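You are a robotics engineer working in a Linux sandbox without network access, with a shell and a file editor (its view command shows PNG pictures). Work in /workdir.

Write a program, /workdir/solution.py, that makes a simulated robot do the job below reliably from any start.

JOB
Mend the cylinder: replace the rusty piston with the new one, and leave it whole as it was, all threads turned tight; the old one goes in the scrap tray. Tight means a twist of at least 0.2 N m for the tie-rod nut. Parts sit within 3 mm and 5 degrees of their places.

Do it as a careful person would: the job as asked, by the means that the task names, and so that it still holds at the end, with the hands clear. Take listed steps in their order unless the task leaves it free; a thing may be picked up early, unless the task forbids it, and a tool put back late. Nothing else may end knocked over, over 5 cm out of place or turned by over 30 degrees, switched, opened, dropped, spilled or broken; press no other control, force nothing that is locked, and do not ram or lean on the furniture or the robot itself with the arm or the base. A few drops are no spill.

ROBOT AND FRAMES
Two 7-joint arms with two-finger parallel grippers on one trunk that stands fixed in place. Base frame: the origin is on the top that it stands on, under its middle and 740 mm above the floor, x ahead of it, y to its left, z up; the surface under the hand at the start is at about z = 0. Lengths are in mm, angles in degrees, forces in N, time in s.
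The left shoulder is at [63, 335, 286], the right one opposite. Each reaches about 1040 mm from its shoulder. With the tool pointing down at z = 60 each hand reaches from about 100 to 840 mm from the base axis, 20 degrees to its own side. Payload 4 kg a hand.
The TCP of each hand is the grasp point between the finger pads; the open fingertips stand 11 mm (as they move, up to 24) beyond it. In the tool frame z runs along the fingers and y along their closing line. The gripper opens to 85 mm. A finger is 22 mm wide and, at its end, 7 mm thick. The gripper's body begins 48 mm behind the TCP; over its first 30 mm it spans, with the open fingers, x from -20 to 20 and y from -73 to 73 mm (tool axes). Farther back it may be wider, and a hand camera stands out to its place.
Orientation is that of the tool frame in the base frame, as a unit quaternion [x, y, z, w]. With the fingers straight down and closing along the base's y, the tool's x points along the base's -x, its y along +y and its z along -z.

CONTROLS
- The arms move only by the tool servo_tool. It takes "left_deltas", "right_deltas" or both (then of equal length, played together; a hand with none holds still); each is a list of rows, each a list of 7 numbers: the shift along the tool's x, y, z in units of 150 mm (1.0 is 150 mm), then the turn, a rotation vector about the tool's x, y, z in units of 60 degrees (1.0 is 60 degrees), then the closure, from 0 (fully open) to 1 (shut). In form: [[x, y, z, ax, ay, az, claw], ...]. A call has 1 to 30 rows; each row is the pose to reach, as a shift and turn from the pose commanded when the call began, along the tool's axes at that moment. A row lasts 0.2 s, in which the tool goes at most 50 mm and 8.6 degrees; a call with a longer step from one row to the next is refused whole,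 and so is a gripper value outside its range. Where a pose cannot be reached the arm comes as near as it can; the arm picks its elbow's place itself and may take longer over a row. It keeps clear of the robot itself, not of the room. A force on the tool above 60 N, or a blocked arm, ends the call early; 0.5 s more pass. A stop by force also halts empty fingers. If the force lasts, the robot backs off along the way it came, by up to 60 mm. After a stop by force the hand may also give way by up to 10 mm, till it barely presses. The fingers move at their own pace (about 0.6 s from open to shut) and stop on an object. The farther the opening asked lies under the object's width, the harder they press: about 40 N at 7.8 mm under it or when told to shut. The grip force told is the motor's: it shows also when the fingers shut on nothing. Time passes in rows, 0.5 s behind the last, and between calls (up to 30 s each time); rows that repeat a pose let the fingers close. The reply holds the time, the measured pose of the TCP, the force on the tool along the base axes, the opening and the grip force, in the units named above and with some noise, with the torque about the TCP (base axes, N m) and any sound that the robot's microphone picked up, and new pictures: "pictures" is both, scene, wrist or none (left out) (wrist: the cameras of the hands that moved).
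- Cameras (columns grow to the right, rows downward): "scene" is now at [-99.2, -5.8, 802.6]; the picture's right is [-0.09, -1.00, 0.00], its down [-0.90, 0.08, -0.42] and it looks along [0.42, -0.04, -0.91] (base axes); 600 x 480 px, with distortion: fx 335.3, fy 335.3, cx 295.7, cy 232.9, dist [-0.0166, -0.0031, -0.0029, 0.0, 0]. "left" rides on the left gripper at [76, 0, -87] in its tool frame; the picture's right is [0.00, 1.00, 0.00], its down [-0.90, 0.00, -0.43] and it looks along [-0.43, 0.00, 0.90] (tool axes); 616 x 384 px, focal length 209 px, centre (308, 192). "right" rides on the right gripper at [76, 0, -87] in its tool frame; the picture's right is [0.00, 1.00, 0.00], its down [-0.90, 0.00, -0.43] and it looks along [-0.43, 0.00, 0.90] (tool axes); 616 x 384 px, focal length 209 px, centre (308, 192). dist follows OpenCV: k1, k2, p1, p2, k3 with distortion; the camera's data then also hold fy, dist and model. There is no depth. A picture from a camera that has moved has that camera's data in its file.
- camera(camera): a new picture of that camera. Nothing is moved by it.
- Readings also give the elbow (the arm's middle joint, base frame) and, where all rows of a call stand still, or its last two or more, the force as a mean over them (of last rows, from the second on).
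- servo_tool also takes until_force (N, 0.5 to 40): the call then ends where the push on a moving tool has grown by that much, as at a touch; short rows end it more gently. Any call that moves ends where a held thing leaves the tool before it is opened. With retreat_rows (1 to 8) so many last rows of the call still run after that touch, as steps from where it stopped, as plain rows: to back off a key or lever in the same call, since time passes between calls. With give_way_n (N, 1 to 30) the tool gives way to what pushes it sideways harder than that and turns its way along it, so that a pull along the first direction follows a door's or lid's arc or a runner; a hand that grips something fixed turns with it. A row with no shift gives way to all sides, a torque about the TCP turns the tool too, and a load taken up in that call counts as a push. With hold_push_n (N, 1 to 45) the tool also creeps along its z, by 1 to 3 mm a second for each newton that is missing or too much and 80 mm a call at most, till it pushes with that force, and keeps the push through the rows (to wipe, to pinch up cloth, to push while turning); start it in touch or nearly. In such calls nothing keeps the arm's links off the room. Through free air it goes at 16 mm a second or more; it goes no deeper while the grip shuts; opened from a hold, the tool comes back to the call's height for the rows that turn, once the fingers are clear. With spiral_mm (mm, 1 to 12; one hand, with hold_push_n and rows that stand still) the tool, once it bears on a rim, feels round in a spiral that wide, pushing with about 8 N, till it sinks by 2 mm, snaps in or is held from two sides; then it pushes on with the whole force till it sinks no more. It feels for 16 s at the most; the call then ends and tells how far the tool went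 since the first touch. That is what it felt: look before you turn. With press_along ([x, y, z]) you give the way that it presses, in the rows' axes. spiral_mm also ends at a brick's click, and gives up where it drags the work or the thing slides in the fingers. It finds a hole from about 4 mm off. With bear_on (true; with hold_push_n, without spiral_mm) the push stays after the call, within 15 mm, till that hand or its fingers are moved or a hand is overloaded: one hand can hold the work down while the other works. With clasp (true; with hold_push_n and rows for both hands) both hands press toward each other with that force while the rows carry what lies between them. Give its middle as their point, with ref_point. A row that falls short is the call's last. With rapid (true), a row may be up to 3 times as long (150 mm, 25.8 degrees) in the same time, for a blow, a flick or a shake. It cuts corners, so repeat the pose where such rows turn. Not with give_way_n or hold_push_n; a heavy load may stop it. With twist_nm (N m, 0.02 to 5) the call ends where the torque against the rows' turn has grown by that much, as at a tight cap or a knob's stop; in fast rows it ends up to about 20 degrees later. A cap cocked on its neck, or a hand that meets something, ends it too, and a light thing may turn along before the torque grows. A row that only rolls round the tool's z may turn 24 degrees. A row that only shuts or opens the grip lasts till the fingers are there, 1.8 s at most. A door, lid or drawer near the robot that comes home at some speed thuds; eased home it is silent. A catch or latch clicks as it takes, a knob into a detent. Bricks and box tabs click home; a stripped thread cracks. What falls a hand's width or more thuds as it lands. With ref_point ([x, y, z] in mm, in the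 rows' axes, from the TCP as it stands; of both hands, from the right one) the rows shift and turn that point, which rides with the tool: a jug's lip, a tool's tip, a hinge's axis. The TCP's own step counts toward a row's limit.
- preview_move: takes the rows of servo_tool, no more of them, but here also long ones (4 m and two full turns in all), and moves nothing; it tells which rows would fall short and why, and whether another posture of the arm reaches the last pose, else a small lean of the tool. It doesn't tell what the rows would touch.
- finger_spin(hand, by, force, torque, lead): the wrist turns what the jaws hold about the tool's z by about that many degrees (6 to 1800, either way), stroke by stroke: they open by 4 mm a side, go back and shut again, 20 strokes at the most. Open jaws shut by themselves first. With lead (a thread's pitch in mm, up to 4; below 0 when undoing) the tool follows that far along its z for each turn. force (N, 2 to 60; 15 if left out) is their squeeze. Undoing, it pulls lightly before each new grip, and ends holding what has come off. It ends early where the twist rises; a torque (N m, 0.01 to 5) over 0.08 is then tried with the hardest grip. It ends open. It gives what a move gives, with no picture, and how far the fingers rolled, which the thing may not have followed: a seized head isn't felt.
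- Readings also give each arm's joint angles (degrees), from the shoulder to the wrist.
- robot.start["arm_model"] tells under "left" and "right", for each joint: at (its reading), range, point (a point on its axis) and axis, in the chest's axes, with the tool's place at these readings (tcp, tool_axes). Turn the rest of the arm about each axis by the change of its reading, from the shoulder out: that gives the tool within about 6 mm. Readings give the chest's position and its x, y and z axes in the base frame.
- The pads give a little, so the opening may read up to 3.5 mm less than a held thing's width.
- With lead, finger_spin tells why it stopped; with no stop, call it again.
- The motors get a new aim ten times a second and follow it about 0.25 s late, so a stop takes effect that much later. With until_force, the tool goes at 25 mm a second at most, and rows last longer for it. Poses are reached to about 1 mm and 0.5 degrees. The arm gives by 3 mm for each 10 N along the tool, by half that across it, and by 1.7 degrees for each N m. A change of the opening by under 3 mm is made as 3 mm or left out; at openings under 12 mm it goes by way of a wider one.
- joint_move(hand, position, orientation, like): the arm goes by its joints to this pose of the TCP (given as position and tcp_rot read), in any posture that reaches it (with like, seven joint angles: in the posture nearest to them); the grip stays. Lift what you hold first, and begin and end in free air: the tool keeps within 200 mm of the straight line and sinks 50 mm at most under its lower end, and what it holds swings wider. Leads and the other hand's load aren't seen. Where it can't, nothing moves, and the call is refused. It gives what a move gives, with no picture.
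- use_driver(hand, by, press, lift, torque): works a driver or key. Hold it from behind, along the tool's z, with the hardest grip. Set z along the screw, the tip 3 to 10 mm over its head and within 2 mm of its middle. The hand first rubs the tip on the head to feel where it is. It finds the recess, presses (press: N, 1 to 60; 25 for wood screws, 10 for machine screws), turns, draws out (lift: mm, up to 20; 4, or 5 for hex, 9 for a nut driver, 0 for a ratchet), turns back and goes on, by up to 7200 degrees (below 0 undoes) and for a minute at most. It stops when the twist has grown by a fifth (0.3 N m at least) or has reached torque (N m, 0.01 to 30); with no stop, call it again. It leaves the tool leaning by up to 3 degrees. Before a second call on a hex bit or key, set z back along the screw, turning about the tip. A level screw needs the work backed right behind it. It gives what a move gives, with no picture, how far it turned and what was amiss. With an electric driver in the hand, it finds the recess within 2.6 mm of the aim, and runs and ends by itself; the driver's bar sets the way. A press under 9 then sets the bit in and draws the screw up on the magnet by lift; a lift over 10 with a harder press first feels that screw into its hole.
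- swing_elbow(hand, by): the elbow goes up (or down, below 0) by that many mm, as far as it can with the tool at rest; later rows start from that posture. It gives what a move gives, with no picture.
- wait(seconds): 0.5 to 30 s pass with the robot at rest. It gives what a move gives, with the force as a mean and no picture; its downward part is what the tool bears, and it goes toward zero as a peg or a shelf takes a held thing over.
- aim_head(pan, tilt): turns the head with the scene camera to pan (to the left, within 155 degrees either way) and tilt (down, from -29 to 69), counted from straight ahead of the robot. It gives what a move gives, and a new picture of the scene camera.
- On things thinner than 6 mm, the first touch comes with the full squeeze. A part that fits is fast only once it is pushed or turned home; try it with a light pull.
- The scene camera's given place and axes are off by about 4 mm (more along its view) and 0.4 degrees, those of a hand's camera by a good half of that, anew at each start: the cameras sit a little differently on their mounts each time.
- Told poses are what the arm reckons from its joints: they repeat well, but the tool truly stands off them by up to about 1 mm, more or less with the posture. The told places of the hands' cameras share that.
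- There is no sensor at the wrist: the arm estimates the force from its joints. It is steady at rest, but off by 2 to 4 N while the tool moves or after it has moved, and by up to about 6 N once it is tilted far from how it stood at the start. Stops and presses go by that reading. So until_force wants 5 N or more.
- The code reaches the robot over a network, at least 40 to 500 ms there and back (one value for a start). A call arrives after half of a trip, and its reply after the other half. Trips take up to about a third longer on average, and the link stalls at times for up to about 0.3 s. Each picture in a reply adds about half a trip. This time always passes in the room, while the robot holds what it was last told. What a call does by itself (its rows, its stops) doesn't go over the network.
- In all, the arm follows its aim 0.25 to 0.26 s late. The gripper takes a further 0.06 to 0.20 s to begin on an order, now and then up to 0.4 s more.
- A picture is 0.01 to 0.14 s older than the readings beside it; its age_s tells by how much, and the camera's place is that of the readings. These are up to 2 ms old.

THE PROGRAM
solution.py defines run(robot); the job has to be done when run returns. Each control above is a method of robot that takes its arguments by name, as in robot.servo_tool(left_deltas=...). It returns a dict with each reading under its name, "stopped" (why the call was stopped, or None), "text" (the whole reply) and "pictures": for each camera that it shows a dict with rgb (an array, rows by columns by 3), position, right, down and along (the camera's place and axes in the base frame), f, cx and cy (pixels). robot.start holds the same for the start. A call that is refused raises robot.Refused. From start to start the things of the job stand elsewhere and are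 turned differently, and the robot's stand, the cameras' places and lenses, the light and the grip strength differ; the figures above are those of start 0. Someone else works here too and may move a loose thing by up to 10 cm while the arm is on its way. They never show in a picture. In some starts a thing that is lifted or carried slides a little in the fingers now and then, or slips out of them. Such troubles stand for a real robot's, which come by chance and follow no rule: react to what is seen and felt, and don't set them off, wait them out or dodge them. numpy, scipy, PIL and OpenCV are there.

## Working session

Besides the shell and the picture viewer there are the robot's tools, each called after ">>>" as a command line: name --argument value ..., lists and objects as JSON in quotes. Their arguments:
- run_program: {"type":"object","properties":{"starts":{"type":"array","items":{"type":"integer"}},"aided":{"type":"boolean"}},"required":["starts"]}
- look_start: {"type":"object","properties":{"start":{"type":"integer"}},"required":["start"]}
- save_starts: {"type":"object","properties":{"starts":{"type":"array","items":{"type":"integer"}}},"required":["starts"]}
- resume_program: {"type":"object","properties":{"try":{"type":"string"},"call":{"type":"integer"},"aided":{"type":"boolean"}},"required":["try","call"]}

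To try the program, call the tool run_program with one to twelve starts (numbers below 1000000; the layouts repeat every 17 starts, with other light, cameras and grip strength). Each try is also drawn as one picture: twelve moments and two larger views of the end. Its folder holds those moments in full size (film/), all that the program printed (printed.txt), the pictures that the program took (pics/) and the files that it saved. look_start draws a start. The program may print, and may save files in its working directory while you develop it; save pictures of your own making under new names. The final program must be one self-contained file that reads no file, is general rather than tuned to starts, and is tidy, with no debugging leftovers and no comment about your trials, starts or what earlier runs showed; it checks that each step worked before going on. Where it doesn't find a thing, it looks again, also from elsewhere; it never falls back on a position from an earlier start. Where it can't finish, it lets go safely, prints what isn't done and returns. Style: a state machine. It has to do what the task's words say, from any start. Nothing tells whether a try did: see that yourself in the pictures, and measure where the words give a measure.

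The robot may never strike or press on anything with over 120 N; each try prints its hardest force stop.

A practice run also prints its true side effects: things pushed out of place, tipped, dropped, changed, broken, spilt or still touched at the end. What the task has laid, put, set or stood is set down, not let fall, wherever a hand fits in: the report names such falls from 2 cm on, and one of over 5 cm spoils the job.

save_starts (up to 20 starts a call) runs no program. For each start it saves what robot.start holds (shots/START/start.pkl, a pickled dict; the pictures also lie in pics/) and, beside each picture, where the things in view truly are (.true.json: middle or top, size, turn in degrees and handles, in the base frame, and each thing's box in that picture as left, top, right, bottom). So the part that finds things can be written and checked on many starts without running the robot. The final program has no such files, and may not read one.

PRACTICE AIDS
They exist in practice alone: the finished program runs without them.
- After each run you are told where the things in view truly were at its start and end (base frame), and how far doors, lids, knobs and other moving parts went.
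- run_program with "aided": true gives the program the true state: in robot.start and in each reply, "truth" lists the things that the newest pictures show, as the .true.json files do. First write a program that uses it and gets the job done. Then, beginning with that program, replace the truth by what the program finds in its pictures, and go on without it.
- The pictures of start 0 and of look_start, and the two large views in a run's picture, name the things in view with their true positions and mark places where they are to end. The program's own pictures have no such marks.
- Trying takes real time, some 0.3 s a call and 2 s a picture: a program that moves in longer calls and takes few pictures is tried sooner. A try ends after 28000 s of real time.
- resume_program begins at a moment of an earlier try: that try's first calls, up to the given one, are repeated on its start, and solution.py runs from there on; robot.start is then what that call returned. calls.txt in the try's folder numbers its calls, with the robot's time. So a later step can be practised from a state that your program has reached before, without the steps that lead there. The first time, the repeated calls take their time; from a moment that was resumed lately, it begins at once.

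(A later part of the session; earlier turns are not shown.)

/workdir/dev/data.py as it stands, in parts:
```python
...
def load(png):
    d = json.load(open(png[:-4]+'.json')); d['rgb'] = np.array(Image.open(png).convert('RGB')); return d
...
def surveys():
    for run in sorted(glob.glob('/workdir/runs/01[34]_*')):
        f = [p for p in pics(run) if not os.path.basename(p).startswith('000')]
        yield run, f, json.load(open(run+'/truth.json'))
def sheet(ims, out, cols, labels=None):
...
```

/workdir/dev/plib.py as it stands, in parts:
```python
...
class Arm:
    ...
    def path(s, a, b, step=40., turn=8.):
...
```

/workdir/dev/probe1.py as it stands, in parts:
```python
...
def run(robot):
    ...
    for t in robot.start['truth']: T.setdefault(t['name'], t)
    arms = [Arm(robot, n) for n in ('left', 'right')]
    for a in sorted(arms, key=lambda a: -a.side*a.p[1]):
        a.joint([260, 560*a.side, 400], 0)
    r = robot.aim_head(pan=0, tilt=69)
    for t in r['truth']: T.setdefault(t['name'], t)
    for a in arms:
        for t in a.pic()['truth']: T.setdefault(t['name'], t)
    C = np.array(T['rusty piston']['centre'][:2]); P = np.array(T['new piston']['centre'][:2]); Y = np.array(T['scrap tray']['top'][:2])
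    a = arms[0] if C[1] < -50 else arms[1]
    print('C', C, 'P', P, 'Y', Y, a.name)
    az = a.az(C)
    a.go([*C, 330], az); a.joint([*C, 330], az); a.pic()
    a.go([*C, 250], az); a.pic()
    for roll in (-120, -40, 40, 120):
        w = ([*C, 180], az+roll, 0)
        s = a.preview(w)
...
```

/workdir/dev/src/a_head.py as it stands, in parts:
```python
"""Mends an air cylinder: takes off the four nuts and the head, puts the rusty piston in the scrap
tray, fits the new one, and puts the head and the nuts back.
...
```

View /workdir/start0/pics/000_scene.png

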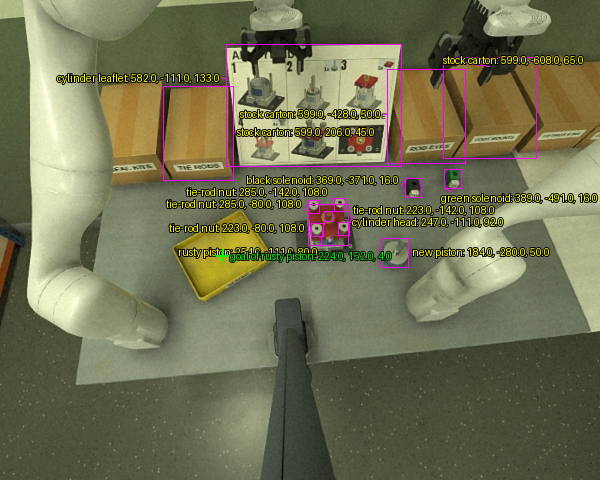

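```bash
cd /workdir; python3 - <<'E'
import sys; sys.path.insert(0,'dev')
from data import *
ims=[];lab=[]
for run,f,T in surveys():
    s=int(run.split('start')[1])
    ims.append(load(f[0])['rgb'][0:340,40:560]); lab.append(s%17)
    print(s%17, 'cyl',T['rusty piston']['centre'],'yaw',T['cylinder head'].get('yaw'),'pis',T['new piston']['centre'],'tray',T['scrap tray'].get('top'),T['scrap tray'].get('yaw'))
sheet(ims[:9],'/tmp/a.png',3,lab[:9]); sheet(ims[9:],'/tmp/b.png',3,lab[9:])
print(json.dumps(T,indent=0).replace('\n',' ')[:3000])
E
```

```text
0 cyl [254.0, -111.0, 80.0] yaw -90.0 pis [184.0, -280.0, 50.0] tray [224.0, 152.0, 4.0] -62.0
1 cyl [254.0, -161.0, 80.0] yaw -90.0 pis [242.0, -327.0, 50.0] tray [265.0, 108.0, 4.0] -105.0
2 cyl [146.0, 211.0, 80.0] yaw 90.0 pis [171.0, 392.0, 50.0] tray [183.0, -94.0, 4.0] 54.0
3 cyl [254.0, 39.0, 80.0] yaw -90.0 pis [384.0, 25.0, 50.0] tray [274.0, 376.0, 4.0] -127.0
4 cyl [254.0, -111.0, 80.0] yaw -90.0 pis [368.0, -108.0, 50.0] tray [193.0, 120.0, 4.0] -126.0
5 cyl [254.0, -161.0, 80.0] yaw -90.0 pis [356.0, -35.0, 50.0] tray [185.0, 169.0, 4.0] -90.0
6 cyl [204.0, 39.0, 80.0] yaw -90.0 pis [108.0, -124.0, 50.0] tray [220.0, 299.0, 4.0] -96.0
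7 cyl [254.0, -111.0, 80.0] yaw -90.0 pis [299.0, -286.0, 50.0] tray [227.0, 198.0, 4.0] -77.0
8 cyl [254.0, -161.0, 80.0] yaw -90.0 pis [242.0, -370.0, 50.0] tray [180.0, 54.0, 4.0] -103.0
9 cyl [254.0, -211.0, 80.0] yaw -90.0 pis [359.0, -107.0, 50.0] tray [165.0, 74.0, 4.0] -79.0
10 cyl [254.0, -11.0, 80.0] yaw -90.0 pis [137.0, -231.0, 50.0] tray [259.0, 308.0, 4.0] -54.0
11 cyl [254.0, -111.0, 80.0] yaw -90.0 pis [96.0, -223.0, 50.0] tray [228.0, 234.0, 4.0] -105.0
12 cyl [254.0, -11.0, 80.0] yaw -90.0 pis [287.0, -173.0, 50.0] tray [297.0, 215.0, 4.0] -74.0
13 cyl [204.0, -161.0, 80.0] yaw -90.0 pis [215.0, -356.0, 50.0] tray [163.0, 67.0, 4.0] -99.0
14 cyl [254.0, -111.0, 80.0] yaw -90.0 pis [242.0, -249.0, 50.0] tray [238.0, 159.0, 4.0] -91.0
15 cyl [204.0, -11.0, 80.0] yaw -90.0 pis [71.0, -134.0, 50.0] tray [239.0, 324.0, 4.0] -115.0
16 cyl [254.0, -11.0, 80.0] yaw -90.0 pis [266.0, -208.0, 50.0] tray [237.0, 244.0, 4.0] -109.0
{ "new piston": { "name": "new piston", "centre": [ 266.0, -208.0, 50.0 ], "size": [ 62.0, 62.0, 100.0 ], "yaw": -2.0, "tilt": 0, "foot_top_z": [ 0.0, 100.0 ] }, "cylinder head": { "name": "cylinder head", "centre": [ 247.0, -11.0, 92.0 ], "size": [ 84.0, 98.0, 36.0 ], "yaw": -90.0, "tilt": 0, "foot_top_z": [ 74.0, 110.0 ] }, "tie-rod nut": { "name": "tie-rod nut", "centre": [ 223.0, 20.0, 108.0 ], "size": [ 25.0, 25.0, 28.0 ], "yaw": -90.0, "tilt": 0, "foot_top_z": [ 94.0, 122.0 ] }, "rusty piston": { "name": "rusty piston", "centre": [ 254.0, -11.0, 80.0 ], "size": [ 62.0, 62.0, 100.0 ], "yaw": -90.0, "tilt": 0, "foot_top_z": [ 30.0, 130.0 ] }, "scrap tray": { "name": "scrap tray", "top": [ 237.0, 244.0, 4.0 ], "size": [ 192.0, 152.0 ], "yaw": -109.0 }, "cylinder leaflet": { "name": "cylinder leaflet", "centre": [ 553.0, -12.0, 133.0 ],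 "size": [ 420.0, 193.0, 265.0 ], "yaw": -89.0, "tilt": 0, "foot_top_z": [ 0.0, 265.0 ] }, "black solenoid": { "name": "black solenoid", "centre": [ 369.0, -271.0, 16.0 ], "size": [ 30.0, 46.0, 32.0 ], "yaw": -93.0, "tilt": 0, "foot_top_z": [ 0.0, 32.0 ] }, "stock carton": { "name": "stock carton", "centre": [ 599.0, -328.0, 50.0 ], "size": [ 170.0, 260.0, 100.0 ], "yaw": -89.0, "tilt": 0, "foot_top_z": [ 0.0, 100.0 ] }, "green solenoid": { "name": "green solenoid", "centre": [ 389.0, -391.0, 16.0 ], "size": [ 30.0, 46.0, 32.0 ], "yaw": -99.0, "tilt": 0, "foot_top_z": [ 0.0, 32.0 ] } }
```

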